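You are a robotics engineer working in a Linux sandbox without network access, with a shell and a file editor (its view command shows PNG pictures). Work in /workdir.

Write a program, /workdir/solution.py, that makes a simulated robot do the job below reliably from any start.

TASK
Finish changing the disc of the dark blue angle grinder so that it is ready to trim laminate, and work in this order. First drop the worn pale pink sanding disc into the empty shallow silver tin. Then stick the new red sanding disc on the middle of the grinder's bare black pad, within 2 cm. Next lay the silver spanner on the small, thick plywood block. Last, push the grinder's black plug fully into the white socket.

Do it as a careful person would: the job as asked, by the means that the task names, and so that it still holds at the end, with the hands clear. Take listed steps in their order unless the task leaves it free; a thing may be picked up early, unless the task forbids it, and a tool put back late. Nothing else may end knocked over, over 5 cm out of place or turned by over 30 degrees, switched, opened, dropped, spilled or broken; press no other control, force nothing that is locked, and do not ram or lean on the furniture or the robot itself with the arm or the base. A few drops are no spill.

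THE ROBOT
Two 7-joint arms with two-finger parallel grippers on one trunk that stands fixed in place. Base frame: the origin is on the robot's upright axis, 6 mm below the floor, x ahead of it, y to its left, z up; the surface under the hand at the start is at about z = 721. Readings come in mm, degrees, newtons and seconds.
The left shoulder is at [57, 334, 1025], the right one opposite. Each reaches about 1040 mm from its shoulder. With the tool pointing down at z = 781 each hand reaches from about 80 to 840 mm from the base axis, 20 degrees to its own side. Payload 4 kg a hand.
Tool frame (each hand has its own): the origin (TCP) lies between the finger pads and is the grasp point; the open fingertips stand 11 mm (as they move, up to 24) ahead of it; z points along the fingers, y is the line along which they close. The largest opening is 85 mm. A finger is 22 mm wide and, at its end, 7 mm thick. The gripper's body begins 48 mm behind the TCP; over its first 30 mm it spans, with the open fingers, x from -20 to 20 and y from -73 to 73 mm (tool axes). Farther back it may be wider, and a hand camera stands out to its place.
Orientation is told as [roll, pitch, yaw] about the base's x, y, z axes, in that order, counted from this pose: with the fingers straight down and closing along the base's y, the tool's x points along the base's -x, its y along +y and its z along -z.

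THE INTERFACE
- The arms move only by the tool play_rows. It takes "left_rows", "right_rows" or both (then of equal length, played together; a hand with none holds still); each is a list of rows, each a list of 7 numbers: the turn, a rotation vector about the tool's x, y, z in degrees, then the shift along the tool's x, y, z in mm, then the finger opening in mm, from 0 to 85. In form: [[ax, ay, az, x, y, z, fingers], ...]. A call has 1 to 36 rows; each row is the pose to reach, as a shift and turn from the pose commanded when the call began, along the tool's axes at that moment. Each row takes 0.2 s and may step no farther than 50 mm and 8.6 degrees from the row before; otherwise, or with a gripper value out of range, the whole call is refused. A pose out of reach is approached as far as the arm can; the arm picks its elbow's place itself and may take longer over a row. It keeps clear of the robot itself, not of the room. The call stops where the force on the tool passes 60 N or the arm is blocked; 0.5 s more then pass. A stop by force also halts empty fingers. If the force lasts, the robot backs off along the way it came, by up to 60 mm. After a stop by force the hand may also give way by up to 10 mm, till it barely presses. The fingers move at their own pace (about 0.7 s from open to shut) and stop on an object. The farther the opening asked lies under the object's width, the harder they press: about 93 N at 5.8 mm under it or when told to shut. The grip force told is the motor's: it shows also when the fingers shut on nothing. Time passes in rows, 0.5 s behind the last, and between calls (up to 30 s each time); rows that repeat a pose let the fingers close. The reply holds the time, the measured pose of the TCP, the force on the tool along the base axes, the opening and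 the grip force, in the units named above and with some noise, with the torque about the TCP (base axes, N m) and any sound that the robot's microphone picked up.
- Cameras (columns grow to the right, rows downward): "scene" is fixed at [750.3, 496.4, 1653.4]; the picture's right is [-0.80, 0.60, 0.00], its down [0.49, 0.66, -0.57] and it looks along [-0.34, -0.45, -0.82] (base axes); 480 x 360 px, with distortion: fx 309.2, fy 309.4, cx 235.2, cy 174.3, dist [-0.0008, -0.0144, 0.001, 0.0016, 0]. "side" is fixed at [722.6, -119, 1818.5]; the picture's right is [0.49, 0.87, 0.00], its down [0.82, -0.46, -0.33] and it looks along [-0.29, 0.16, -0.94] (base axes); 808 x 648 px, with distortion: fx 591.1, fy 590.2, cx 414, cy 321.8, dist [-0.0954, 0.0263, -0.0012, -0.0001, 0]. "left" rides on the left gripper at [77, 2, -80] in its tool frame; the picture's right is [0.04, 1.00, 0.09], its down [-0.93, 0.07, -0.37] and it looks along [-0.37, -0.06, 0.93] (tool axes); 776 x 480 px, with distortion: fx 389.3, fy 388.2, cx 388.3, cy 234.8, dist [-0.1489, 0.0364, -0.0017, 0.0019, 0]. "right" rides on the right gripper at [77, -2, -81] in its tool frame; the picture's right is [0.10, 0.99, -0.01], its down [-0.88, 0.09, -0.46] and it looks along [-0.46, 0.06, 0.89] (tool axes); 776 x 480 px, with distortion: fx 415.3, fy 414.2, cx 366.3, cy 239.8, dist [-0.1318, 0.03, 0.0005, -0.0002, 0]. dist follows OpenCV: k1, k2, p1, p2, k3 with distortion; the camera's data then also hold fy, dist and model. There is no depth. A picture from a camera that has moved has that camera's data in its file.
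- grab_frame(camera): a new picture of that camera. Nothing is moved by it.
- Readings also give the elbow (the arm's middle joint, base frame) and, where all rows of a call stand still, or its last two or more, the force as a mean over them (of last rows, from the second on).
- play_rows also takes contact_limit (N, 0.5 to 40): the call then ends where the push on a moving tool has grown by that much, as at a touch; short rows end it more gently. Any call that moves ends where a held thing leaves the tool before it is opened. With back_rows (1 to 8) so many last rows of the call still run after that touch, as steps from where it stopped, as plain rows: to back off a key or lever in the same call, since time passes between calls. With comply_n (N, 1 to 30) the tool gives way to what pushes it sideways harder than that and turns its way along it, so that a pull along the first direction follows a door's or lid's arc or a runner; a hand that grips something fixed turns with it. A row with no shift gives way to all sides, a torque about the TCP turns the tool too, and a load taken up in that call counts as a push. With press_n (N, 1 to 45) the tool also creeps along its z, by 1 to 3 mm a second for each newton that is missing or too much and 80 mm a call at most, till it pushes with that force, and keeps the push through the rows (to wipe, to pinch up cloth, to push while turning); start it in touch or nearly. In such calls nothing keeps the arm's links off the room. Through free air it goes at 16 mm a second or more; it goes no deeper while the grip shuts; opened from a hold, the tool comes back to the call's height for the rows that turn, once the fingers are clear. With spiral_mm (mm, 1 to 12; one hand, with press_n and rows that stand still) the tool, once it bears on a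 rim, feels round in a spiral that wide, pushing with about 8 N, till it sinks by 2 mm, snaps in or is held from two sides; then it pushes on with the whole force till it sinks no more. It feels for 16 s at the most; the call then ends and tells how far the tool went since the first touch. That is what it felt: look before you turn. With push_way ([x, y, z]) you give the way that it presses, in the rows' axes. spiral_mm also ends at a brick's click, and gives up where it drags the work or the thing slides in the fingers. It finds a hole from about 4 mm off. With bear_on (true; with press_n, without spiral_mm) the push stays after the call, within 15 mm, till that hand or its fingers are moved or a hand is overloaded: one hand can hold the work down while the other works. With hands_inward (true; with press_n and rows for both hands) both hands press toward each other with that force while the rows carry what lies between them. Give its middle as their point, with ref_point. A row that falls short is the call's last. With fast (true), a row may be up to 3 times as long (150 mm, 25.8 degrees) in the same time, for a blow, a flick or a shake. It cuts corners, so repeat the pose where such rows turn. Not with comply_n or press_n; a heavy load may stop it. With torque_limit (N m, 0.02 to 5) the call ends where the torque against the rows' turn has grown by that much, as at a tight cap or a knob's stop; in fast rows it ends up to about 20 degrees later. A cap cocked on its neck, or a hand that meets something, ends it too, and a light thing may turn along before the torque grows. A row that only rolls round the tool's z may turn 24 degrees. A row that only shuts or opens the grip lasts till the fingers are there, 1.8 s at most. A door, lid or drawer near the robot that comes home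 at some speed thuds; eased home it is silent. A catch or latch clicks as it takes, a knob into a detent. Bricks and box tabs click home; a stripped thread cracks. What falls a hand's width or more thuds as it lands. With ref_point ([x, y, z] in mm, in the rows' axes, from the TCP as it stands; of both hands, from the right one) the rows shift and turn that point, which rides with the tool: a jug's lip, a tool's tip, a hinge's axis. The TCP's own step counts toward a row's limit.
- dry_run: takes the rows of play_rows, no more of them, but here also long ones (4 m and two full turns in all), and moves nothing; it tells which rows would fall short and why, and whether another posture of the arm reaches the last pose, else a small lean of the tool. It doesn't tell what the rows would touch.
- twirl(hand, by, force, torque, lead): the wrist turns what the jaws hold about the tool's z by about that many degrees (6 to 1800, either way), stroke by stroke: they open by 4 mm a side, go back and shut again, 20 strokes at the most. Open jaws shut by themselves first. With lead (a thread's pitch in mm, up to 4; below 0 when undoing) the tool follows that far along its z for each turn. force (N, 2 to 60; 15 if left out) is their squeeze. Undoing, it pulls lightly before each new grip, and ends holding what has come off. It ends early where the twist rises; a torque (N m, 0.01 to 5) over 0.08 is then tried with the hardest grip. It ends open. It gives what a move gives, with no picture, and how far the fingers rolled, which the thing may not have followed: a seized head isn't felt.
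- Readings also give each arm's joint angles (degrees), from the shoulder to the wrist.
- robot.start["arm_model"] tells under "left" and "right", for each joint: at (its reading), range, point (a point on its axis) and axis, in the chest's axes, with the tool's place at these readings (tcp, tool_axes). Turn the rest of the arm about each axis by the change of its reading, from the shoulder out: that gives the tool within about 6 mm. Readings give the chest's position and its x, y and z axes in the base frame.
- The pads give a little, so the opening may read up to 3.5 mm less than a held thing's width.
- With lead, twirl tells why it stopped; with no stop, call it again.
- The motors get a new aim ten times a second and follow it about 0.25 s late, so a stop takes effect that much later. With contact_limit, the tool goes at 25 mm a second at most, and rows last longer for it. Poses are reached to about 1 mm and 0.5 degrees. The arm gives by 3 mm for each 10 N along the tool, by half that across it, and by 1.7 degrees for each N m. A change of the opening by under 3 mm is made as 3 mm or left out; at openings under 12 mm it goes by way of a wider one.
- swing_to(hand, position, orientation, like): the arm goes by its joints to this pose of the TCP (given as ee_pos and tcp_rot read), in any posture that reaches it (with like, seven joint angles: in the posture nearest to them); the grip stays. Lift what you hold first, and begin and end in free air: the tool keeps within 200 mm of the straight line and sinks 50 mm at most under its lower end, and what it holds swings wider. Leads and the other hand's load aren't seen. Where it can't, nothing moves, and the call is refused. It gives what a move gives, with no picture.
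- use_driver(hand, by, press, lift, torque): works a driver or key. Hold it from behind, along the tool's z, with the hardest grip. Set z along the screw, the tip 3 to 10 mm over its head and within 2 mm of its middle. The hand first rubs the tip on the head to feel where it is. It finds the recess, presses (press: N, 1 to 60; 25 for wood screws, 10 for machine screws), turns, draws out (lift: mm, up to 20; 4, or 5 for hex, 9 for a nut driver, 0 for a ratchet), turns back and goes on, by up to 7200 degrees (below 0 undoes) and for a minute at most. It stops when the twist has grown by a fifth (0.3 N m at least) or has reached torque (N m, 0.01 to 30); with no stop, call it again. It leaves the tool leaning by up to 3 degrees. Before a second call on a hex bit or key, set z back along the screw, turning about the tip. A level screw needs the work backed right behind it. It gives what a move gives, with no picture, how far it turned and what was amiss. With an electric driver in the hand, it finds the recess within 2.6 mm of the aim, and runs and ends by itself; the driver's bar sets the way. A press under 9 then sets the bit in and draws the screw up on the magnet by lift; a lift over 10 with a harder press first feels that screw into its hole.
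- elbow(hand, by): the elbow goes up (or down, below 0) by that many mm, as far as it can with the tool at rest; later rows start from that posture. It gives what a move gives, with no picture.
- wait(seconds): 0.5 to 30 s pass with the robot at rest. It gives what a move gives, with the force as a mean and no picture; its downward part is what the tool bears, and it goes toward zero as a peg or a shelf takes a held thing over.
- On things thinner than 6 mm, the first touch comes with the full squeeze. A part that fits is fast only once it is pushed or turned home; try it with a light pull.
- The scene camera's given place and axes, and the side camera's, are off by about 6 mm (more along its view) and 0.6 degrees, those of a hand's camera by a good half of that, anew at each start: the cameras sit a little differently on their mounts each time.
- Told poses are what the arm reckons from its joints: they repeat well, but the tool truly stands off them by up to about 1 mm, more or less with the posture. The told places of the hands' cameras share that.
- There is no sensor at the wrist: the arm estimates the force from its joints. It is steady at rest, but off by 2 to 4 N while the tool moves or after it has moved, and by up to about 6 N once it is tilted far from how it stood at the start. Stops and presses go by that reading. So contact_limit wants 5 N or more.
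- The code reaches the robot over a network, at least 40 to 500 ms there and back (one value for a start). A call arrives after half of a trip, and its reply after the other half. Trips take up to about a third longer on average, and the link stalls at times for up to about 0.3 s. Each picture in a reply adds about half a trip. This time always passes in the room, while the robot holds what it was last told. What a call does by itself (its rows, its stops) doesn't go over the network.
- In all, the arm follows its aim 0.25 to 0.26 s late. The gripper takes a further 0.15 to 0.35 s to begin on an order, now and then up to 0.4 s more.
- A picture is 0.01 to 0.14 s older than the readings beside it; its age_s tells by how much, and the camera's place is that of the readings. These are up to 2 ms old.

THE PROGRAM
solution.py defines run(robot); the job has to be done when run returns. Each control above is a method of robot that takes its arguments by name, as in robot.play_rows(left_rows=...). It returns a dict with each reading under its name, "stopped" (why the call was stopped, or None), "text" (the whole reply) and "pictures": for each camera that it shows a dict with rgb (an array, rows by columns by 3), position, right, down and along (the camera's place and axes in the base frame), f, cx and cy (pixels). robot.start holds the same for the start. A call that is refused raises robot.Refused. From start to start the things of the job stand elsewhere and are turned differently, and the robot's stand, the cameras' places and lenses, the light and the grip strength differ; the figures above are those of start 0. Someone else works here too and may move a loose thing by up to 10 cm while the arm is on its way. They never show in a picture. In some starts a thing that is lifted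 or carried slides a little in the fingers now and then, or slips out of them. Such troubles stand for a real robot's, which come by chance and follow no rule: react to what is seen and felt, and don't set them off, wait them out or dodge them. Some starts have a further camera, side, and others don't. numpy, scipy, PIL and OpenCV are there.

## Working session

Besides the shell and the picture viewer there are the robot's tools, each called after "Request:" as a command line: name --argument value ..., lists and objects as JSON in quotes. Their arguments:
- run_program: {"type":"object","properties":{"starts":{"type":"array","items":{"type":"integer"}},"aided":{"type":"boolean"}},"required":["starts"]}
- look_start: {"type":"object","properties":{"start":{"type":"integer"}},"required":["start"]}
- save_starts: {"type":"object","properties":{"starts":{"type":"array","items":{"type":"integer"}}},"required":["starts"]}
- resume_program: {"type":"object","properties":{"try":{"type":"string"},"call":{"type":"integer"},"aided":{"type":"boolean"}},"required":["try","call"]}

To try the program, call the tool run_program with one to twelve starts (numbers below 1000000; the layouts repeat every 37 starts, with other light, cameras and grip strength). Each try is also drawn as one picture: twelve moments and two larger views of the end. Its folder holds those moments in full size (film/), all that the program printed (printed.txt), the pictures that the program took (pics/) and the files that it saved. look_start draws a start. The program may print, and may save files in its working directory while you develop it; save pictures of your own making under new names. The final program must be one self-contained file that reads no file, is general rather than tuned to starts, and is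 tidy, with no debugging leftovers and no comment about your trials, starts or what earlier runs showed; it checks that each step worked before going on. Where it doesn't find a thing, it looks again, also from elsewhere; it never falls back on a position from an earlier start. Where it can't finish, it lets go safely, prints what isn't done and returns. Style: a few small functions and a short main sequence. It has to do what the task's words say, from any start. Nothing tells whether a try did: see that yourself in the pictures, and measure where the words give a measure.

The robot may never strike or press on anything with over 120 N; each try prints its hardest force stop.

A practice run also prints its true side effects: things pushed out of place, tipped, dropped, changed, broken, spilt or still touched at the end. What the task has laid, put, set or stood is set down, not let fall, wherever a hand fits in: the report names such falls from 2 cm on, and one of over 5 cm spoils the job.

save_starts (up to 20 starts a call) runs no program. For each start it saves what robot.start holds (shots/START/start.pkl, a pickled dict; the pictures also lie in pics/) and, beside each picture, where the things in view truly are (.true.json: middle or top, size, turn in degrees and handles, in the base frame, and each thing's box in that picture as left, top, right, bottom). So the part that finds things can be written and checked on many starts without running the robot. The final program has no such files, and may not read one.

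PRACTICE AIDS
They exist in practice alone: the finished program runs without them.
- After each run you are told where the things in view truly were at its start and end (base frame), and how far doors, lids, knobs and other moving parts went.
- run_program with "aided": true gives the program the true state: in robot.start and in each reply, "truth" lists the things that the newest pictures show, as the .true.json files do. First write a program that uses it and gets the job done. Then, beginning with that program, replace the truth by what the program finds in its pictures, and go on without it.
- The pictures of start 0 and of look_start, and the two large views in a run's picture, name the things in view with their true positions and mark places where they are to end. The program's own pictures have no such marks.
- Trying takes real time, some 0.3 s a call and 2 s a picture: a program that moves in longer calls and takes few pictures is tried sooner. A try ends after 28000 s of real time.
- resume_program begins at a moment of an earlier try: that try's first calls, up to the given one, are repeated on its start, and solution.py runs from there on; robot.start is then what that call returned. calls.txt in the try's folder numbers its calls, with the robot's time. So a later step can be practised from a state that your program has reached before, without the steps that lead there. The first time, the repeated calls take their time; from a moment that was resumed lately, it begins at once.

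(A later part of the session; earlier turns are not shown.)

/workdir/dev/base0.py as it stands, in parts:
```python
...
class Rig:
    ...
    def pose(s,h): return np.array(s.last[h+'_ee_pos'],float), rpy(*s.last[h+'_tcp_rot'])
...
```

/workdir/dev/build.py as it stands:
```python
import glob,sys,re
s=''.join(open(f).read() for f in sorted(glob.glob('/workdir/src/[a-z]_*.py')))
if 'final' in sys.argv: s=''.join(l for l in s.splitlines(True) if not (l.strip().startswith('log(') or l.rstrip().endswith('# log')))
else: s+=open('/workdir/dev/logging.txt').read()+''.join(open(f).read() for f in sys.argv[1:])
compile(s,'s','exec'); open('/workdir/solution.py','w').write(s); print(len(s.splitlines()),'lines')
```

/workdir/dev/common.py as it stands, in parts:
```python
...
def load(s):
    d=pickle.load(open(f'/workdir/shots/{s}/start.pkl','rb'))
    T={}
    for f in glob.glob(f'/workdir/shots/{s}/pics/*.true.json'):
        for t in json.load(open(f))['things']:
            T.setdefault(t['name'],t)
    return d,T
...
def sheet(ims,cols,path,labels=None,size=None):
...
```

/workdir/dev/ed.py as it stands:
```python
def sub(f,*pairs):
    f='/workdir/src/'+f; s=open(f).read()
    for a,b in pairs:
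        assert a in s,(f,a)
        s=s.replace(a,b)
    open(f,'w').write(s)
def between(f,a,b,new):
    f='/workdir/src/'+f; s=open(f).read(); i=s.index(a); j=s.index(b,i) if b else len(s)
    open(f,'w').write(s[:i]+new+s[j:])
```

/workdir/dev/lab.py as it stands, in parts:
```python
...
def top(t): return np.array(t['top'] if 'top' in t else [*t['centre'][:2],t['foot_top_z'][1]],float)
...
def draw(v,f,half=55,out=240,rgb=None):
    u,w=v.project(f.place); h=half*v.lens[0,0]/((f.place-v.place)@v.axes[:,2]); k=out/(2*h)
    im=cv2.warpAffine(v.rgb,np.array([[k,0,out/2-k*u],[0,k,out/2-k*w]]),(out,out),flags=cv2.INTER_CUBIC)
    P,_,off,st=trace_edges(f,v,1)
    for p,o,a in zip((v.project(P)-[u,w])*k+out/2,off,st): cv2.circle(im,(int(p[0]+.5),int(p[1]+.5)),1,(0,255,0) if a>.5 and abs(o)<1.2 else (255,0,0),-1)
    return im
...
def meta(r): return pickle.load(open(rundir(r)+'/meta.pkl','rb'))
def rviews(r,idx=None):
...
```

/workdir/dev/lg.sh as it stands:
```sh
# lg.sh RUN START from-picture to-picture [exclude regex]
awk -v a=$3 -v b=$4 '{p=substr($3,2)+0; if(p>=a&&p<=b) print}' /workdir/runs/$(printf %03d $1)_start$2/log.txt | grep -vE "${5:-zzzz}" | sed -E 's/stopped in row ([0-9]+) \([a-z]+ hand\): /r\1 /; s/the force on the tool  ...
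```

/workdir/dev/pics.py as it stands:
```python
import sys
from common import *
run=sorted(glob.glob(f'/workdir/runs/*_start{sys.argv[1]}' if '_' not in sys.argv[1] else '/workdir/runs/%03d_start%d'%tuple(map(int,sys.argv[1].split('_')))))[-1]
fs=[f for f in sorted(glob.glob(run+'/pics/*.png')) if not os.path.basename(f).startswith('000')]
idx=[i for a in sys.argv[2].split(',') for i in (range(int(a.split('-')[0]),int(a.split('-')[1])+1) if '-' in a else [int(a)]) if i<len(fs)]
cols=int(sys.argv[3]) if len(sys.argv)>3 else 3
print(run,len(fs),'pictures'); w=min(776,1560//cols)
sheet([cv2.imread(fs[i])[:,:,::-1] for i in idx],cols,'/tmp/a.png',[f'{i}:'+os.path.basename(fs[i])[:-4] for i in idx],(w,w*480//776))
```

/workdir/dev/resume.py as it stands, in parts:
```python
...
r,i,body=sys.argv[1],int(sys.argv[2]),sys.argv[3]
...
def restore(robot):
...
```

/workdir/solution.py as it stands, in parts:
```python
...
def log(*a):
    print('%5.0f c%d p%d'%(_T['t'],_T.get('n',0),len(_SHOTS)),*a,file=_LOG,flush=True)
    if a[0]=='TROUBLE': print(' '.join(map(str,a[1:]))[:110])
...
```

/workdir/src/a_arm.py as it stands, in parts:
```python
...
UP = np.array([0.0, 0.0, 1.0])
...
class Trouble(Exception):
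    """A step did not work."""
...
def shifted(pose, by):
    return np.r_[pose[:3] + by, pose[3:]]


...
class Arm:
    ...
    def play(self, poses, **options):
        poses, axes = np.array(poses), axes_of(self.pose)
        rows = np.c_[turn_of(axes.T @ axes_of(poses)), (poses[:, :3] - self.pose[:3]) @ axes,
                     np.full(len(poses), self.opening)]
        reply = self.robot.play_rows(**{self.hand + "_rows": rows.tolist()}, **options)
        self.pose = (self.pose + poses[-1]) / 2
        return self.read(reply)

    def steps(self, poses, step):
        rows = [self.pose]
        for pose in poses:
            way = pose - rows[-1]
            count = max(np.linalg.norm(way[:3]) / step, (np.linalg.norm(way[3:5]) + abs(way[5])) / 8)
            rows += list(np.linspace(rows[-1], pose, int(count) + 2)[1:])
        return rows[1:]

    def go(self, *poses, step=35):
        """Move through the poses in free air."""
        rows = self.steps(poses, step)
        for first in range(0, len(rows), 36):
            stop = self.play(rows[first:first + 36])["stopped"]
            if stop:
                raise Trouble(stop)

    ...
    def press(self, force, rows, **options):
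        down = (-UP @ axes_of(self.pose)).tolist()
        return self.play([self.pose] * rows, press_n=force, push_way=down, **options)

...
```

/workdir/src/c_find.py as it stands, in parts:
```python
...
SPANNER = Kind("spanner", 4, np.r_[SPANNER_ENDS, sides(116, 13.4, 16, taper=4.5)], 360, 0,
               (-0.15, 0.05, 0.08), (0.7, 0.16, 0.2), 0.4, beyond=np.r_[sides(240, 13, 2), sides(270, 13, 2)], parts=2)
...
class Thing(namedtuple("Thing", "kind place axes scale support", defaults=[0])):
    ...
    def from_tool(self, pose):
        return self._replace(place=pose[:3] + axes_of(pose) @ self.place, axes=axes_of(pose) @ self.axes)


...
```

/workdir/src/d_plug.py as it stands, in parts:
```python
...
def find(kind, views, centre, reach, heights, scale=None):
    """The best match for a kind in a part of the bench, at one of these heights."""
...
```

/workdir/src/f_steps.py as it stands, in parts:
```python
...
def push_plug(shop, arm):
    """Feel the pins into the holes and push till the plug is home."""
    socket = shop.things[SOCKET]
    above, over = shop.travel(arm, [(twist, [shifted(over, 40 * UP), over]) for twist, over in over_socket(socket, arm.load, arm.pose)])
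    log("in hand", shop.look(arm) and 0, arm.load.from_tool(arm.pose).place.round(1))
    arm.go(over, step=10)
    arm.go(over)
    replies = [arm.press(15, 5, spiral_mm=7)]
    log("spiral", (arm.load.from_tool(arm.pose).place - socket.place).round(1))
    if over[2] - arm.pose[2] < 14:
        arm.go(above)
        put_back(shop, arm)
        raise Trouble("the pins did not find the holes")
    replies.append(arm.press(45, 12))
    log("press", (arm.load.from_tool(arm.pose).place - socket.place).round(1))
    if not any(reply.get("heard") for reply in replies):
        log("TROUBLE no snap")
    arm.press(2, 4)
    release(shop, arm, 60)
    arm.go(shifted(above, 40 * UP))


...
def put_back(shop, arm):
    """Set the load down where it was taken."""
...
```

```bash
cd /workdir/dev; python3 - <<'E'
from ed import *
between('f_steps.py','    if over[2] - arm.pose[2] < 14:','    arm.press(2, 4)','''    if over[2] - arm.pose[2] > 11:
        replies.append(arm.press(45, 12))
    log("press", (arm.load.from_tool(arm.pose).place - socket.place).round(1))
    if over[2] - arm.pose[2] < 18:
        arm.go(above)
        put_back(shop, arm)
        raise Trouble("the pins did not find the holes")
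    if not any(reply.get("heard") for reply in replies):
        arm.play([shifted(arm.pose, -3 * UP)] * 4)
        log("TROUBLE", "no snap")
''')
E
python3 build.py
```

```text
1184 lines
```

Request:
run_program --starts '[40,42,48,59,60,67]' --aided true

```text
start 40: the program ran to its end; ended at 511 s after 244 calls; force stops 0; side effects: none; picture: runs/023_start40/film.png
truly, at the start (base frame, mm): used sanding disc middle [591.0, -128.0, 923.0], turned 93.0 degrees; shallow tin middle [796.0, -109.0, 825.0], turned -94.0 degrees; new coarse disc middle [570.0, 77.0, 878.0], turned 93.0 degrees; grinder pad face top [747.0, 400.0, 904.0], turned 93.0 degrees; spanner middle [819.0, 72.0, 802.0], turned -96.0 degrees; plywood block middle [508.0, 190.0, 807.0], turned -176.0 degrees; grinder plug middle [524.0, -239.0, 821.0], turned 36.0 degrees; socket middle [459.0, -459.0, 832.0], turned 93.0 degrees; glue spreader middle [695.0, 175.0, 1098.0], turned 164.0 degrees; wood stain tin middle [614.0, -121.0, 860.0], turned 93.0 degrees; cut-off glue bottle middle [695.0, 175.0, 948.0], turned 139.0 degrees; grinder cord middle [455.0, 258.0, 806.0]; small wax polish tin middle [570.0, 77.0, 838.0], turned 93.0 degrees; claw hammer middle [643.0, -449.0, 814.0], turned 100.0 degrees; grinder switch middle [646.0, 358.0, 830.0], slid to 0.0 (shut 0.0, open 12.0); angle grinder middle [620.0, 393.0, 836.0], turned 3.0 degrees
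truly, at the end (base frame, mm): used sanding disc middle [797.0, -109.0, 803.0], turned 98.0 degrees; shallow tin middle [795.0, -113.0, 825.0], turned -95.0 degrees; new coarse disc middle [746.0, 400.0, 905.0], turned 92.0 degrees; grinder pad face top [747.0, 400.0, 904.0], turned 93.0 degrees; spanner middle [862.0, 19.0, 802.0], turned -131.0 degrees; plywood block middle [508.0, 190.0, 807.0], turned -176.0 degrees; grinder plug middle [524.0, -239.0, 821.0], turned 36.0 degrees; socket middle [459.0, -459.0, 832.0], turned 93.0 degrees; angle grinder middle [620.0, 393.0, 836.0], turned 3.0 degrees; grinder cord middle [455.0, 258.0, 806.0]; grinder switch middle [646.0, 358.0, 830.0], slid to 0.0 (shut 0.0, open 12.0); glue spreader middle [695.0, 175.0, 1098.0], turned 164.0 degrees; grinder pad middle [747.0, 400.0, 898.0], turned to -0.4 degrees (shut 0.0, open 360.0); claw hammer middle [643.0, -449.0, 814.0], turned 100.0 degrees; flat file middle [683.0, 519.0, 800.0], turned -174.0 degrees
truly, parts that move: grinder switch slides from 0 (shut) to 12 (open) mm: 0 at the start, 0 to 0 on the way, 0 at the end; grinder pad turns from 0 (shut) to 360 (open) degrees: 0 at the start, -0.4 to 0 on the way, -0.4 at the end
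spanner the fingers missed the spanner
spanner the fingers missed the spanner
spanner the fingers missed the spanner
spanner the fingers did not land where they should
spanner the fingers missed the spanner
Not done: spanner onto the block, plug into the socket (the fingers missed the spanner).

start 42: the program ran to its end; ended at 586 s after 228 calls; force stops 0; side effects: none; picture: runs/023_start42/film.png
truly, at the start (base frame, mm): used sanding disc middle [535.0, -63.0, 897.0], turned 94.0 degrees; shallow tin middle [781.0, 39.0, 801.0], turned 4.0 degrees; new coarse disc middle [510.0, 138.0, 850.0], turned 94.0 degrees; grinder pad face top [678.0, 458.0, 878.0], turned 94.0 degrees; spanner middle [790.0, 162.0, 778.0], turned 171.0 degrees; plywood block middle [410.0, 291.0, 783.0], turned -77.0 degrees; grinder plug middle [462.0, -82.0, 796.0], turned 75.0 degrees; socket middle [411.0, -390.0, 808.0], turned 94.0 degrees; glue spreader middle [688.0, 292.0, 1052.0], turned 131.0 degrees; cut-off glue bottle middle [688.0, 292.0, 912.0], turned 106.0 degrees; grinder cord middle [393.0, 342.0, 788.0]; small wax polish tin middle [510.0, 138.0, 812.0], turned 94.0 degrees; grinder switch middle [580.0, 416.0, 805.0], slid to 0.0 (shut 0.0, open 11.0); angle grinder middle [553.0, 449.0, 812.0], turned 4.0 degrees; wood stain tin middle [557.0, -56.0, 835.0], turned 94.0 degrees; grinder pad middle [678.0, 458.0, 872.0], turned to 0.0 degrees (shut 0.0, open 360.0)
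truly, at the end (base frame, mm): used sanding disc middle [785.0, 40.0, 779.0], turned 65.0 degrees; shallow tin middle [781.0, 39.0, 801.0], turned 4.0 degrees; new coarse disc middle [676.0, 460.0, 879.0], turned 46.0 degrees; grinder pad face top [678.0, 458.0, 878.0], turned 96.0 degrees; spanner middle [420.0, 294.0, 795.0], turned 104.0 degrees; plywood block middle [419.0, 293.0, 783.0], turned -77.0 degrees; grinder plug middle [411.0, -390.0, 822.0], turned -86.0 degrees; socket middle [411.0, -390.0, 808.0], turned 94.0 degrees; glue spreader middle [688.0, 292.0, 1052.0], turned 131.0 degrees; angle grinder middle [553.0, 449.0, 812.0], turned 4.0 degrees; grinder pad middle [678.0, 458.0, 872.0], turned to 1.3 degrees (shut 0.0, open 360.0); grinder switch middle [579.0, 416.0, 805.0], slid to 0.0 (shut 0.0, open 11.0); cut-off glue bottle middle [688.0, 292.0, 912.0], turned 106.0 degrees; grinder cord middle [352.0, 303.0, 778.0]; flat file middle [617.0, 538.0, 776.0], turned -167.0 degrees; claw hammer middle [591.0, -377.0, 790.0], turned 101.0 degrees
truly, parts that move: grinder switch slides from 0 (shut) to 11 (open) mm: 0 at the start, 0 to 0 on the way, 0 at the end; grinder pad turns from 0 (shut) to 360 (open) degrees: 0 at the start, 0 to 1.3 on the way, 1.3 at the end

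start 48: the program ran to its end; ended at 738 s after 280 calls; force stops 0; side effects: none; picture: runs/023_start48/film.png
truly, at the start (base frame, mm): used sanding disc middle [509.0, -19.0, 824.0], turned 89.0 degrees; shallow tin middle [742.0, -42.0, 736.0], turned 168.0 degrees; new coarse disc middle [503.0, 165.0, 779.0], turned 89.0 degrees; grinder pad face top [681.0, 441.0, 807.0], turned 89.0 degrees; spanner middle [646.0, 126.0, 715.0], turned 81.0 degrees; plywood block middle [402.0, 206.0, 721.0], turned 90.0 degrees; grinder plug middle [444.0, -114.0, 727.0], turned 121.0 degrees; socket middle [369.0, -305.0, 741.0], turned 89.0 degrees; glue spreader middle [610.0, 341.0, 973.0], turned 152.0 degrees; cut-off glue bottle middle [610.0, 341.0, 842.0], turned 127.0 degrees; claw hammer middle [533.0, -308.0, 725.0], turned 96.0 degrees; wood stain tin middle [529.0, -14.0, 768.0], turned 89.0 degrees; small wax polish tin middle [503.0, 165.0, 745.0], turned 89.0 degrees; amber screw tub middle [677.0, -183.0, 749.0], turned 103.0 degrees; laminate chip middle [617.0, -200.0, 712.0], turned -118.0 degrees; grinder switch middle [589.0, 411.0, 740.0], slid to 0.0 (shut 0.0, open 10.0)
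truly, at the end (base frame, mm): used sanding disc middle [747.0, -42.0, 716.0], turned 49.0 degrees; shallow tin middle [742.0, -42.0, 736.0], turned 168.0 degrees; new coarse disc middle [684.0, 438.0, 807.0], turned 34.0 degrees; grinder pad face top [681.0, 441.0, 807.0], turned 91.0 degrees; spanner middle [401.0, 204.0, 733.0], turned 90.0 degrees; plywood block middle [402.0, 206.0, 721.0], turned 90.0 degrees; grinder plug middle [369.0, -305.0, 755.0], turned 89.0 degrees; socket middle [369.0, -305.0, 741.0], turned 89.0 degrees; glue spreader middle [610.0, 341.0, 973.0], turned 152.0 degrees; cut-off glue bottle middle [610.0, 341.0, 842.0], turned 127.0 degrees; grinder pad middle [681.0, 441.0, 801.0], turned to 1.7 degrees (shut 0.0, open 360.0); angle grinder middle [567.0, 443.0, 746.0], turned -1.0 degrees; grinder switch middle [588.0, 411.0, 740.0], slid to 0.0 (shut 0.0, open 10.0)
truly, parts that move: grinder switch slides from 0 (shut) to 10 (open) mm: 0 at the start, 0 to 0 on the way, 0 at the end; grinder pad turns from 0 (shut) to 360 (open) degrees: 0 at the start, -0.1 to 1.9 on the way, 1.7 at the end
Not done: plug into the socket (it did not get there).

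start 59: the program ran to its end; ended at 519 s after 192 calls; force stops 0; side effects: none; picture: runs/023_start59/film.png
truly, at the start (base frame, mm): used sanding disc middle [532.0, -81.0, 928.0], turned 96.0 degrees; shallow tin middle [788.0, -13.0, 828.0], turned 87.0 degrees; new coarse disc middle [503.0, 127.0, 876.0], turned 96.0 degrees; grinder pad face top [670.0, 462.0, 909.0], turned 96.0 degrees; spanner middle [637.0, 35.0, 805.0], turned 121.0 degrees; plywood block middle [467.0, 271.0, 810.0], turned -1.0 degrees; grinder plug middle [499.0, -257.0, 824.0], turned 125.0 degrees; socket middle [410.0, -423.0, 836.0], turned 96.0 degrees; glue spreader middle [679.0, 263.0, 1096.0], turned 70.0 degrees; wood stain tin middle [555.0, -73.0, 864.0], turned 96.0 degrees; small wax polish tin middle [503.0, 127.0, 838.0], turned 96.0 degrees; cut-off glue bottle middle [679.0, 263.0, 948.0], turned 45.0 degrees; claw hammer middle [597.0, -406.0, 817.0], turned 102.0 degrees; grinder cord middle [353.0, 356.0, 806.0]; grinder switch middle [569.0, 415.0, 833.0], slid to 0.0 (shut 0.0, open 12.0); amber screw tub middle [732.0, -231.0, 843.0], turned 137.0 degrees
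truly, at the end (base frame, mm): used sanding disc middle [789.0, -11.0, 806.0], turned 73.0 degrees; shallow tin middle [788.0, -13.0, 828.0], turned 87.0 degrees; new coarse disc middle [677.0, 464.0, 909.0], turned 66.0 degrees; grinder pad face top [670.0, 462.0, 909.0], turned 97.0 degrees; spanner middle [467.0, 273.0, 824.0], turned 0.0 degrees; plywood block middle [467.0, 271.0, 810.0], turned -1.0 degrees; grinder plug middle [410.0, -423.0, 850.0], turned 96.0 degrees; socket middle [410.0, -423.0, 836.0], turned 96.0 degrees; angle grinder middle [540.0, 449.0, 840.0], turned 6.0 degrees; glue spreader middle [679.0, 263.0, 1096.0], turned 70.0 degrees; grinder pad middle [670.0, 462.0, 902.0], turned to 1.1 degrees (shut 0.0, open 360.0); grinder switch middle [569.0, 416.0, 833.0], slid to 0.0 (shut 0.0, open 12.0); grinder cord middle [335.0, 334.0, 808.0]; flat file middle [587.0, 540.0, 803.0], turned -171.0 degrees; cut-off glue bottle middle [679.0, 263.0, 948.0], turned 45.0 degrees; claw hammer middle [597.0, -406.0, 817.0], turned 102.0 degrees
truly, parts that move: grinder switch slides from 0 (shut) to 12 (open) mm: 0 at the start, 0 to 0 on the way, 0 at the end; grinder pad turns from 0 (shut) to 360 (open) degrees: 0 at the start, 0 to 1.1 on the way, 1.1 at the end

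start 60: the program ran to its end; ended at 445 s after 183 calls; force stops 0; side effects: none; picture: runs/023_start60/film.png
truly, at the start (base frame, mm): used sanding disc middle [502.0, -49.0, 810.0], turned 95.0 degrees; shallow tin middle [674.0, -65.0, 724.0], turned 63.0 degrees; new coarse disc middle [478.0, 130.0, 763.0], turned 95.0 degrees; grinder pad face top [626.0, 418.0, 794.0], turned 95.0 degrees; spanner middle [681.0, 116.0, 704.0], turned 48.0 degrees; plywood block middle [444.0, 236.0, 709.0], turned -178.0 degrees; grinder plug middle [397.0, -231.0, 720.0], turned 100.0 degrees; socket middle [392.0, -342.0, 729.0], turned 95.0 degrees; glue spreader middle [622.0, 286.0, 968.0], turned 78.0 degrees; cut-off glue bottle middle [622.0, 286.0, 834.0], turned 53.0 degrees; small wax polish tin middle [478.0, 131.0, 731.0], turned 95.0 degrees; wood stain tin middle [520.0, -43.0, 755.0], turned 95.0 degrees; claw hammer middle [552.0, -330.0, 713.0], turned 102.0 degrees; grinder pad middle [626.0, 418.0, 788.0], turned to 0.0 degrees (shut 0.0, open 360.0); grinder switch middle [538.0, 379.0, 728.0], slid to 0.0 (shut 0.0, open 10.0); laminate chip middle [631.0, -222.0, 701.0], turned 148.0 degrees
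truly, at the end (base frame, mm): used sanding disc middle [669.0, -69.0, 705.0], turned 90.0 degrees; shallow tin middle [674.0, -65.0, 724.0], turned 63.0 degrees; new coarse disc middle [631.0, 416.0, 794.0], turned 46.0 degrees; grinder pad face top [626.0, 418.0, 794.0], turned 95.0 degrees; spanner middle [444.0, 237.0, 721.0], turned 3.0 degrees; plywood block middle [444.0, 236.0, 709.0], turned -178.0 degrees; grinder plug middle [392.0, -342.0, 743.0], turned 95.0 degrees; socket middle [392.0, -342.0, 729.0], turned 95.0 degrees; glue spreader middle [622.0, 286.0, 968.0], turned 78.0 degrees; grinder pad middle [626.0, 418.0, 788.0], turned to -0.1 degrees (shut 0.0, open 360.0); cut-off glue bottle middle [622.0, 286.0, 834.0], turned 53.0 degrees; angle grinder middle [514.0, 408.0, 734.0], turned 5.0 degrees; grinder switch middle [538.0, 379.0, 728.0], slid to 0.0 (shut 0.0, open 10.0)
truly, parts that move: grinder pad turns from 0 (shut) to 360 (open) degrees: 0 at the start, -0.3 to 0 on the way, -0.1 at the end; grinder switch slides from 0 (shut) to 10 (open) mm: 0 at the start, 0 to 0 on the way, 0 at the end

start 67: the program ran to its end; ended at 505 s after 236 calls; force stops 0; side effects: none; picture: runs/023_start67/film.png
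truly, at the start (base frame, mm): used sanding disc middle [535.0, -236.0, 909.0], turned 85.0 degrees; shallow tin middle [812.0, -288.0, 811.0], turned 155.0 degrees; new coarse disc middle [543.0, -31.0, 857.0], turned 85.0 degrees; grinder pad face top [763.0, 262.0, 890.0], turned 85.0 degrees; spanner middle [754.0, -68.0, 788.0], turned 41.0 degrees; plywood block middle [544.0, 123.0, 793.0], turned 158.0 degrees; grinder plug middle [509.0, -347.0, 801.0], turned 126.0 degrees; socket middle [358.0, -545.0, 818.0], turned 85.0 degrees; wood stain tin middle [558.0, -233.0, 846.0], turned 85.0 degrees; claw hammer middle [539.0, -561.0, 800.0], turned 92.0 degrees; glue spreader middle [713.0, 58.0, 1089.0], turned 100.0 degrees; small wax polish tin middle [543.0, -31.0, 820.0], turned 85.0 degrees; amber screw tub middle [723.0, -403.0, 826.0], turned 130.0 degrees; grinder cord middle [431.0, 203.0, 790.0]; laminate chip middle [653.0, -466.0, 784.0], turned 48.0 degrees; cut-off glue bottle middle [713.0, 58.0, 936.0], turned 75.0 degrees
truly, at the end (base frame, mm): used sanding disc middle [816.0, -286.0, 789.0], turned 109.0 degrees; shallow tin middle [812.0, -288.0, 811.0], turned 155.0 degrees; new coarse disc middle [768.0, 262.0, 890.0], turned 146.0 degrees; grinder pad face top [763.0, 262.0, 890.0], turned 85.0 degrees; spanner middle [545.0, 125.0, 806.0], turned -12.0 degrees; plywood block middle [545.0, 123.0, 793.0], turned 158.0 degrees; grinder plug middle [358.0, -545.0, 832.0], turned 85.0 degrees; socket middle [358.0, -545.0, 818.0], turned 85.0 degrees; claw hammer middle [539.0, -561.0, 800.0], turned 92.0 degrees; wood stain tin middle [558.0, -233.0, 846.0], turned 85.0 degrees; laminate chip middle [653.0, -466.0, 784.0],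 turned 48.0 degrees; amber screw tub middle [723.0, -403.0, 826.0], turned 130.0 degrees
truly, parts that move: grinder switch slides from 0 (shut) to 12 (open) mm: 0 at the start, 0 to 0 on the way, 0 at the end; grinder pad turns from 0 (shut) to 360 (open) degrees: 0 at the start, 0 to 0.2 on the way, 0 at the end; spindle lock button slides from 0 (shut) to 4 (open) mm: -0 at the start, -0 to -0 on the way, -0 at the end
plug it found no way there; nothing moved
```

```bash
cd /workdir/dev; grep -n "spanner" ../runs/023_start40/log.txt | head -5; sh lg.sh 23 40 36 48 "choose.*cost [0-9]{1,2} " | head -60
```

```text
12:   62 c42 p18 find spanner 18 [820.   82.4 800.6] 0.40 0.59 scale 0.93
13:   62 c42 p18 find spanner 18 [695.9 543.2 800.3] 0.28 0.36 scale 1.04
14:   62 c42 p18 find spanner 18 [ 765.7 -426.9  800.2] 0.25 0.37 scale 0.92
70:  283 c132 p41 find spanner 3 [824.5  87.3 800.8] 0.37 0.58 scale 0.92
72:  289 c135 p42 stayed spanner [-4.1  0.8] 0.34
 241 c116 p38 find new disc 3 [746.1 400.7 904.7] 0.53 0.96 scale 1.06
 259 c120 p38  left [744.1 396.1 931.2 10.1 -6.1 60.3] w 0.0 F [0.4, -1.3, 0.3] r14 touch
 259 c120 p38 land True -0.8
 263 c122 p38  left [753.2 396.9 926 10.2 -8.8 60.5] w 0.0 F [5.4, 2.1, 34.6] click 
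 263 c122 p38 pressed [ 9.60228223 0.55002535 -22.41486059 -0.2072636 -2.81280213 0.48754229]
 272 c126 p38 choose left [714 44 950 7 -19 20] cost 113 gap 6 (17) play 19
 283 c132 p41 find spanner 3 [824.5 87.3 800.8] 0.37 0.58 scale 0.92
 285 c133 p41 choose left [813 79 917 22 -29 50] cost 160 gap 11 (17) play 16
 289 c135 p42 stayed spanner [-4.1 0.8] 0.34
 291 c136 p42 choose left [ 664 29 1004 7 -19 20] cost 128 gap 4 (17) play 30
 295 c138 p42 truth new coarse disc [570.0, 77.0, 878.0] -> [746.0, 400.0, 905.0] yaw 92.0 tilt 0
 295 c138 p43 choose left [ 566 87 1086 0 -20 0] cost 112 gap 19 (18) play 39
 298 c140 p44 choose left [ 566 87 1086 0 -20 0] cost 146 gap 41 (18) play 41
 300 c142 p45 find spanner 3 [820.1 86.6 800.9] 0.42 0.52 scale 0.91
 302 c143 p45 choose left [808 78 917 21 -30 49] cost 250 gap 1 (6) play 22
 310 c145 p46 stayed spanner [0.9 2.8] 0.42
 321 c147 p46  left [807.9 78.7 825.3 21.2 -29.9 48.6] w 48.3 F [-1.2, -1.6, 0.5] r14 touch
 321 c147 p46 land True 1.4
 325 c150 p46  left [808.6 78.2 825.7 21.1 -30 48.6] w 22.3 F [-1.0, 0.3, 1.2] r5 touch
 328 c152 p46 grasp [808.7 77.9 829.2 21.1 -30.1 48.7] w 0.0
 328 c152 p46 TROUBLE spanner the fingers missed the spanner
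 333 c155 p46 choose left [ 561 87 1086 0 -20 0] cost 101 gap 10 (17) play 12
 339 c157 p46 truth spanner [819.0, 72.0, 802.0] -> [831.0, 62.0, 802.0] yaw -100.0 tilt 1
 339 c157 p47 choose left [ 561 87 1086 0 -20 0] cost 111 gap 45 (18) play 42
 341 c159 p48 choose left [ 561 87 1086 0 -20 0] cost 146 gap 45 (18) play 42
```

```bash
cd /workdir/dev; grep -hE "in socket|spiral|press \[|snap|grasp" ../runs/023_start48/log.txt | tail -22 | cut -c1-200; for s in 42 59 60 67; do grep -hE "in socket|spiral \[|press \[" ../runs/023_start$s/log.txt; done
```

```text
  438 c166 p49 press [ 1.   1.2 16.5]
  467 c178 p53 in socket [-0.1  0.6 16.9] [0.01 0.01 1.  ]
  488 c184 p54    grasp [ 375.  -304.8  785.1   -0.    15.3 -181.1] w 34.1
  500 c190 p55 spiral [ 0.6  0.8 22.4]
  503 c191 p55    . right [ 376.  -305.3  784.3    0.4   16.2 -181. ] w 34.1 F [-6.6, -3.7, 44.3] snap 
  503 c191 p55 press [ 0.5  0.8 16.2]
  531 c203 p59 in socket [-0.3  0.5 16.3] [0.01 0.03 1.  ]
  551 c209 p60    grasp [ 374.9 -304.4  785.5   -1.6   15.7 -181.4] w 34.3
  564 c215 p61 spiral [ 0.1  0.2 22.6]
  567 c216 p61    . right [ 375.  -305.1  785.1    0.2   15.8 -181. ] w 34.1 F [-6.2, 2.2, 46.6] snap 
  567 c216 p61 press [ 0.1  0.9 16.3]
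  594 c228 p65 in socket [-0.2  0.4 16. ] [0.01 0.01 1.  ]
  615 c234 p66    grasp [ 374.4 -304.9  784.6   -0.6   15.4 -180.8] w 34.1
  630 c240 p67 spiral [ 0.   0.5 21.8]
  634 c241 p67    . right [ 374.7 -305.1  784.7   -0.5   15.5 -180.8] w 34.1 F [-8.2, -2.3, 43.3] snap 
  634 c241 p67 press [ 0.   0.7 16.3]
  660 c253 p71 in socket [-0.2  0.3 16.4] [ 0.01 -0.    1.  ]
  681 c259 p72    grasp [ 375.2 -305.3  785.5    0.1   15.3 -181.1] w 34.1
  699 c265 p73 spiral [-1.   1.4 22.5]
  702 c266 p73    . right [ 375.  -304.1  785.5   -1.7   15.  -181.3] w 34.1 F [-5.8, -3.0, 44.2] snap 
  702 c266 p73 press [-0.4  1.3 16.5]
  730 c278 p77 in socket [-0.4  0.9 16.9] [0.01 0.01 1.  ]
  505 c201 p63 in socket [ 53.7 306.6 -11.2] [ 0.27 -0.05  0.96]
  547 c213 p65 spiral [ 1.1 -0.4 19.3]
  550 c214 p65 press [ 1.  -0.8 14.6]
  578 c226 p69 in socket [ 0.4 -0.1 14.9] [0.01 0.01 1.  ]
  443 c165 p50 in socket [ 88.  165.4 -10.2] [-0.02 -0.03  1.  ]
  476 c177 p52 spiral [ 0.6  0.1 22.6]
  480 c178 p52 press [ 0.2 -0.3 17.1]
  511 c190 p56 in socket [ 0.1  0.  15.6] [0.02 0.02 1.  ]
  372 c156 p47 in socket [  1.6 104.5 -15. ] [-0.4  -0.63  0.67]
  411 c168 p49 spiral [ 0.8 -0.1 15.5]
  414 c169 p49 press [ 0.6 -0.7 13.3]
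  438 c181 p53 in socket [ 0.3 -0.1 11.8] [0.01 0.01 1.  ]
  442 c209 p72 in socket [146.4 193.6 -18.5] [-0.56 -0.42  0.71]
  473 c221 p74 spiral [ 0.1  0.8 22.5]
  476 c222 p74 press [ 1.7  0.5 10.1]
  500 c234 p78 in socket [ 0.7  0.4 15.5] [0.   0.01 1.  ]
```

```bash
cd /workdir/dev; sh lg.sh 23 40 46 90 "choose.*cost [0-9]{1,3} gap.*\((17|18)\)" | grep -v find | head -42; python3 - <<'E'
from lab import *
for s in (40,42,48,59,60,67):
    S=meta(f'23_{s}'); p=S[20]; T=p['truth']; th=p['things']
    print(s,'socket',np.round(th['socket'][0]-top(T['socket']),1),'sc %.2f'%th['socket'][2],T['socket']['size'],'bench %.1f'%(p['bench']-T['plywood block']['foot_top_z'][0]),'spanner',np.round(th['spanner'][0]-T['spanner']['centre'],1),'%.2f'%th['spanner'][2],T['spanner']['size'])
E
```

```text
 310 c145 p46 stayed spanner [0.9 2.8] 0.42
 321 c147 p46  left [807.9 78.7 825.3 21.2 -29.9 48.6] w 48.3 F [-1.2, -1.6, 0.5] r14 touch
 321 c147 p46 land True 1.4
 325 c150 p46  left [808.6 78.2 825.7 21.1 -30 48.6] w 22.3 F [-1.0, 0.3, 1.2] r5 touch
 328 c152 p46 grasp [808.7 77.9 829.2 21.1 -30.1 48.7] w 0.0
 328 c152 p46 TROUBLE spanner the fingers missed the spanner
 339 c157 p46 truth spanner [819.0, 72.0, 802.0] -> [831.0, 62.0, 802.0] yaw -100.0 tilt 1
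 352 c164 p50 stayed spanner [0 4.7] 0.44
 363 c166 p50  left [820.8 66.1 825.2 18.5 -31.7 43.6] w 48.1 F [0.5, 0.7, 2.2] r14 touch
 363 c166 p50 land True 1.5
 367 c169 p50  left [821.3 66.1 825.8 18.8 -31.6 44.1] w 22.1 F [-2.0, 1.1, 2.0] r5 touch
 370 c171 p50 grasp [821.3 65.9 829.1 18.6 -31.8 44.1] w 0.0
 370 c171 p50 TROUBLE spanner the fingers missed the spanner
 385 c181 p53 choose left [832 57 913 17 -32 28] cost 126 gap 20 (0) play 13
 389 c183 p54 stayed spanner [2.1 2.8] 0.29
 400 c191 p57 choose left [834 54 911 27 -39 35] cost 146 gap 17 (0) play 15
 404 c193 p58 stayed spanner [1.8 3.9] 0.28
 416 c195 p58  left [834.2 53.2 820.3 27.4 -39.5 34.7] w 48.1 F [-2.1, 0.2, 3.5] r13 touch
 416 c195 p58 land True 0.7
 420 c198 p58  left [833.9 53.3 822.2 27.5 -39.6 34.9] w 20.7 F [-1.8, 1.3, 0.9] r6 touch
 423 c200 p58 grasp [835.1 52.7 828.1 27.3 -39.6 35.1] w 0.0
 423 c200 p58 TROUBLE spanner the fingers missed the spanner
 438 c210 p61 choose left [828 33 935 14 -34 36] cost 110 gap 29 (15) play 15
 442 c212 p62 stayed spanner [ 2.5 -1.6] 0.44
 454 c214 p62 land False 11.9
 454 c214 p62 TROUBLE spanner the fingers did not land where they should
 462 c219 p62 truth spanner [831.0, 62.0, 802.0] -> [852.0, 35.0, 802.0] yaw -128.0 tilt 1
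 468 c224 p65 choose left [851 46 917 14 -34 35] cost 119 gap 18 (15) play 9
 472 c226 p66 stayed spanner [-1.1 -1 ] 0.45
 484 c228 p66  left [851 46.6 825.4 13.5 -34.3 35 ] w 48.1 F [1.5, 0.3, 3.0] r14 touch
 484 c228 p66 land True 1.1
 487 c231 p66  left [851.5 46.4 825.5 13.5 -34.4 35 ] w 22.1 F [0.0, 0.9, 1.6] r4 touch
 490 c233 p66 grasp [852.1 46.3 829.3 13.5 -34.5 35 ] w 0.0
 490 c233 p66 TROUBLE spanner the fingers missed the spanner
 503 c242 p69 choose left [ 420 480 1140 0 -0 70] cost 6 gap 21 (5) play 20
40 socket [ 0.7 -0.3 -2.8] sc 1.06 [84.0, 84.0, 22.0] bench -1.5 spanner [ 1.  10.4 -1.4] 0.93 [180.0, 31.0, 9.0]
42 socket [-0.4  1.2 -1.9] sc 1.04 [84.0, 84.0, 22.0] bench -0.5 spanner [ 2.   1.3 -0.3] 0.99 [168.0, 29.0, 9.0]
48 socket [ 0.4 -1.  -3.2] sc 0.95 [84.0, 84.0, 22.0] bench -3.0 spanner [ 2.7 -2.6 -1.6] 0.99 [169.0, 29.0, 9.0]
59 socket [ 1.3  1.1 -2.5] sc 1.08 [84.0, 84.0, 22.0] bench -0.5 spanner [ 1.8  0.4 -0.1] 1.09 [187.0, 32.0, 10.0]
60 socket [-1.4 -0.1  0.6] sc 0.93 [84.0, 84.0, 22.0] bench -0.5 spanner [-0.6 -0.5  0.4] 0.95 [166.0, 28.0, 9.0]
67 socket [-1.6 -0.6 -3.2] sc 1.06 [84.0, 84.0, 22.0] bench -2.0 spanner [ 1.4 -0.  -1.2] 1.01 [175.0, 30.0, 9.0]
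```

```bash
cd /workdir/dev; python3 pics.py 23_40 4,5,38,39,41,45 3
```

```text
/workdir/runs/023_start40 69 pictures
```

View /tmp/a.png

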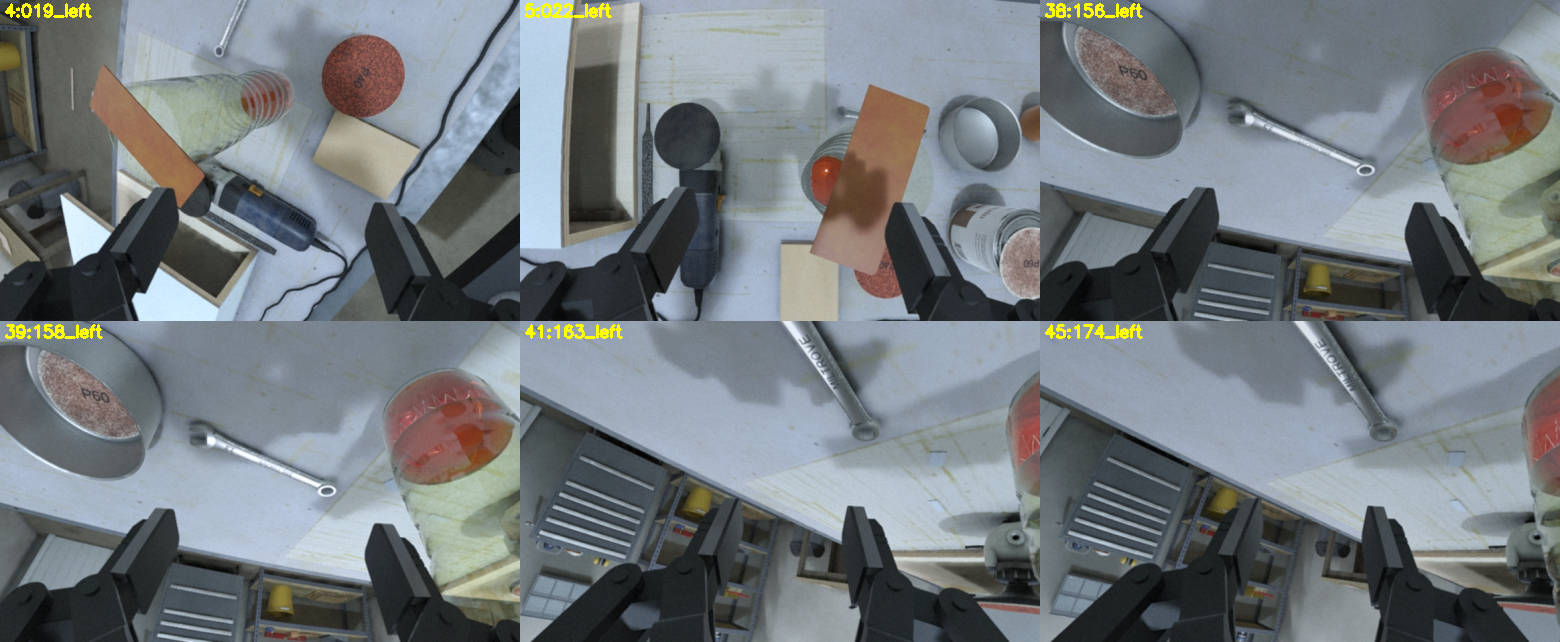

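```bash
cd /workdir/dev; sed -n '145,154p' ../runs/023_start40/calls.txt | cut -c1-250; grep -B1 -A4 "w 48\.[0-9] F" ../runs/023_start42/log.txt | cut -c1-330 | head -8; python3 - <<'E'
from lab import *
V=rviews('23_40',[38,39,40,42]); t=V[0].truth['spanner']; b=V[0].pic['bench']
ims=[]
def log(*a): print(*a)
for sc in (0.93,None,1.06):
    f=find(SPANNER,V[:3],np.array(t['centre']),(130,130),[b+4],sc)
    ims+=[draw(v,f,110,380) for v in V]
sheet(ims,4,'/tmp/a.png')
E
```

```text
145 309.6 s grab_frame
146 317.4 s play_rows
147 320.9 s play_rows
148 321.7 s play_rows
149 323.3 s play_rows
150 324.9 s play_rows
151 325.6 s play_rows
152 327.6 s play_rows
153 329.2 s play_rows
154 331.0 s play_rows
  303 c121 p39 stayed spanner [-3.5 -0.9] 0.41
  315 c123 p39    . left [787.4 163.7 796.6  -1.8 -11.8 171.4] w 48.3 F [-1.1, 2.2, 2.1]  stopped in row 14 (left hand): the force on the tool changed by as much as was asked; the commanded pose now lies on the row's line, as far along as t
  315 c123 p39 land True 3.5
  320 c126 p39    . left [787.1 164.2 799.2  -1.8 -11.8 171.4] w 22.5 F [-1.8, 2.1, 2.4]  stopped in row 5 (left hand): the force on the tool changed by as much as was asked; the commanded pose now lies on the row's line, as far along as th
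  323 c128 p39    grasp [787.  163.9 801.5  -1.9 -11.9 171.5] w 12.4
  325 c129 p39 choose left [409. 298. 906. -12.  -3. 103.] cost 35 gap 7 (18) play 14
--
  406 c162 p51 stayed spanner [-0.4 -0.5] 0.61
```

View /tmp/a.png

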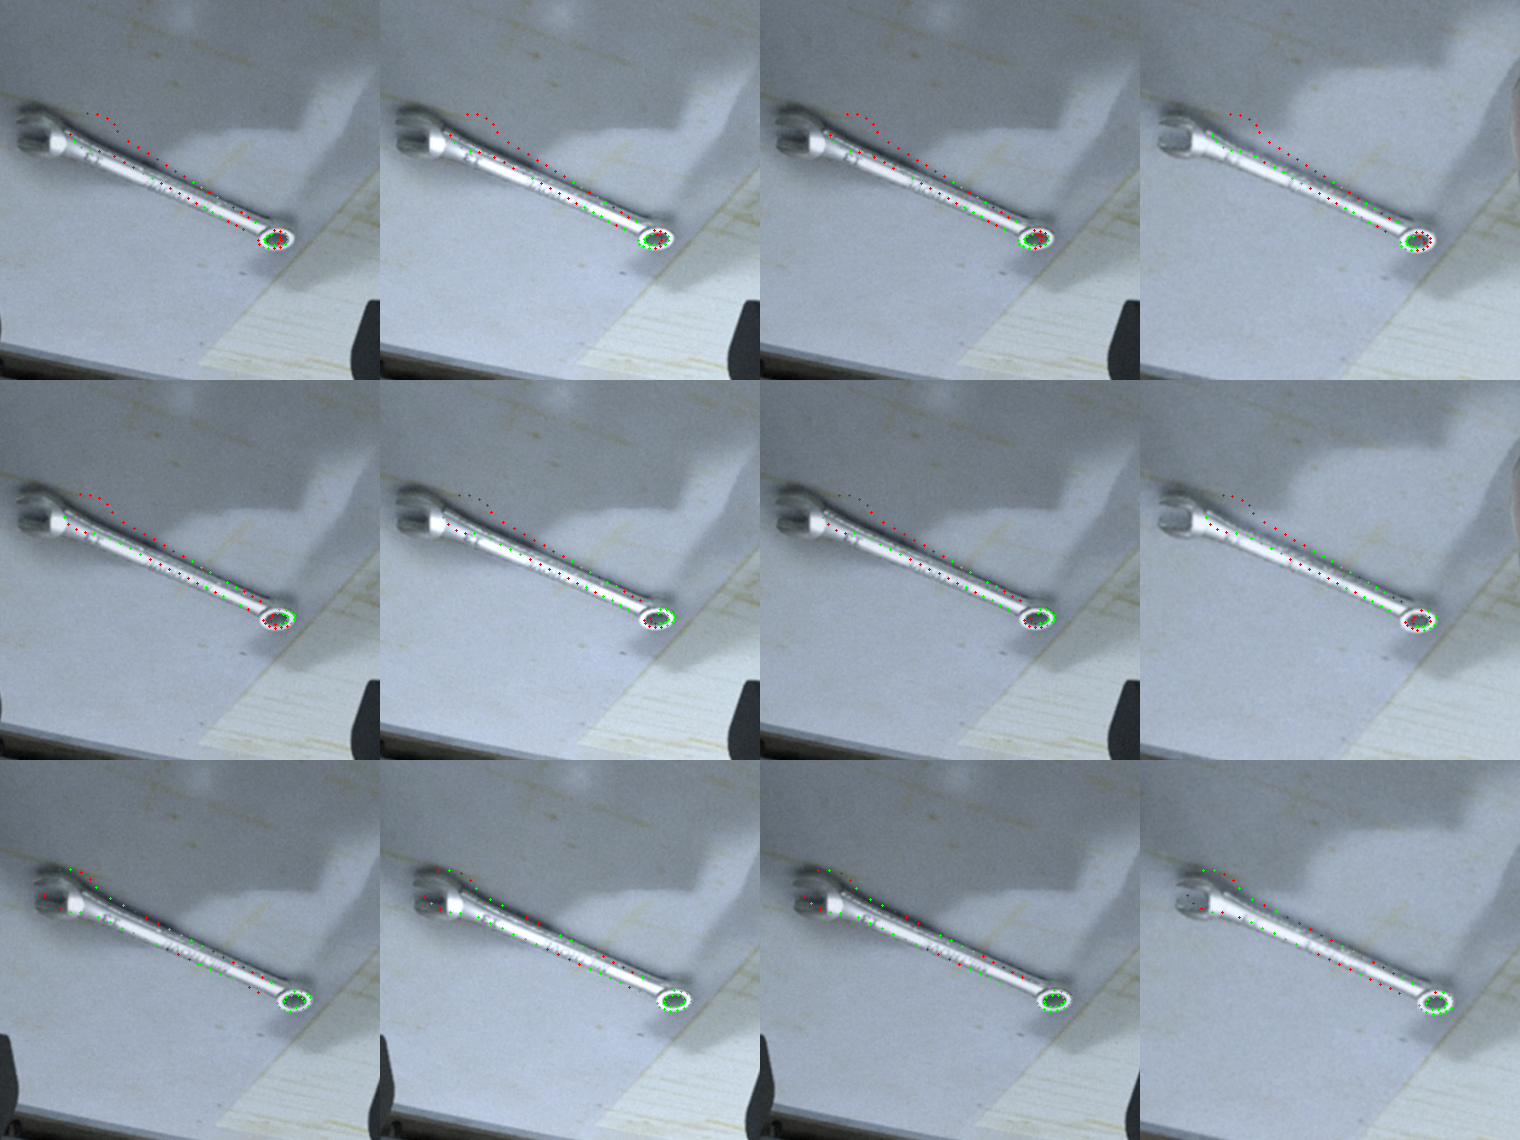

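```bash
cd /workdir/dev; cat > /tmp/body.txt <<'E'

def run(robot):
    shop=restore(robot); arm=shop.left; arm.opening=22
    def show(r,t): print(t,arm.pose.round(1),arm.width,r['left_ft_force'],r['stopped'])
    show(arm.play([arm.pose]*2),'still')
    for o in (15,11,0):
        arm.opening=o; show(arm.play([arm.pose]*3),o)
    show(arm.play(arm.steps([shifted(arm.pose,60*UP)],15)),'up')
E
python3 resume.py 23_40 45 /tmp/body.txt; sh lg.sh 23 42 51 53 | head
```

```text
1206 lines
 406 c162 p51 stayed spanner [-0.4 -0.5] 0.61
 418 c164 p51  left [399.4 346.5 812.4 -0.1 0.1 103.2] w 48.3 F [-1.0, 1.1, -0.4] r14 touch
 418 c164 p51 land True 2.7
 423 c167 p51  left [399.8 346.5 815.3 -0 -0.4 103.2] w 22.5 F [-0.3, 1.3, 2.4] r3 touch
 426 c169 p51 grasp [399.3 346.9 816.7 -0 -0.4 103.1] w 13.2
 428 c170 p51 choose left [411 292 905 -0 -0 103] cost 0 gap 19 (22) play 24
 430 c172 p51 truth spanner [398.0, 346.0, 794.0] -> [409.0, 294.0, 882.0] yaw 104.0 tilt 2
 430 c172 p51 truth plywood block [410.0, 291.0, 783.0] -> [419.0, 293.0, 783.0] yaw -77.0 tilt 0
 430 c172 p51 load [409.6 292.2 883.6] w 13.2
 430 c172 p52 stayed plywood block [-2.4 -2.6] 0.22
```

Request:
resume_program --try "023_start40" --call 150

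```text
start 40: the program ran to its end; ended at 332 s after 5 calls; force stops 0; side effects: none; picture: runs/024_start40/film.png
truly, at the start (base frame, mm): used sanding disc middle [591.0, -128.0, 923.0], turned 93.0 degrees; shallow tin middle [796.0, -109.0, 825.0], turned -94.0 degrees; new coarse disc middle [570.0, 77.0, 878.0], turned 93.0 degrees; grinder pad face top [747.0, 400.0, 904.0], turned 93.0 degrees; spanner middle [819.0, 72.0, 802.0], turned -96.0 degrees; plywood block middle [508.0, 190.0, 807.0], turned -176.0 degrees; grinder plug middle [524.0, -239.0, 821.0], turned 36.0 degrees; socket middle [459.0, -459.0, 832.0], turned 93.0 degrees; glue spreader middle [695.0, 175.0, 1098.0], turned 164.0 degrees; wood stain tin middle [614.0, -121.0, 860.0], turned 93.0 degrees; cut-off glue bottle middle [695.0, 175.0, 948.0], turned 139.0 degrees; grinder cord middle [455.0, 258.0, 806.0]; small wax polish tin middle [570.0, 77.0, 838.0], turned 93.0 degrees; claw hammer middle [643.0, -449.0, 814.0], turned 100.0 degrees; grinder switch middle [646.0, 358.0, 830.0], slid to 0.0 (shut 0.0, open 12.0); angle grinder middle [620.0, 393.0, 836.0], turned 3.0 degrees
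truly, at the end (base frame, mm): 
truly, parts that move: grinder switch slides from 0 (shut) to 12 (open) mm: 0 at the start, 0 to 0 on the way, 0 at the end; grinder pad turns from 0 (shut) to 360 (open) degrees: 0 at the start, -0.4 to 0 on the way, -0.4 at the end
still [808.8  78.2 825.9  21.1 -29.9  48.7] 22.3 [-0.8, 0.1, 0.3] None
15 [809.   78.  827.4  21.1 -30.1  48.7] 15.2 [-1.1, -1.1, 1.3] None
11 [808.9  77.6 828.3  21.  -30.3  48.8] 11.3 [-0.9, -1.6, 3.3] None
0 [808.7  77.9 828.8  21.2 -30.2  48.7] 0.0 [-1.5, -2.2, 2.9] None
up [808.1  77.7 853.1  21.2 -29.8  48.6] 0.0 [-2.5, -1.6, -0.8] stopped in row 3 (left hand): the held thing left the tool; the commanded pose is now the measured one
```

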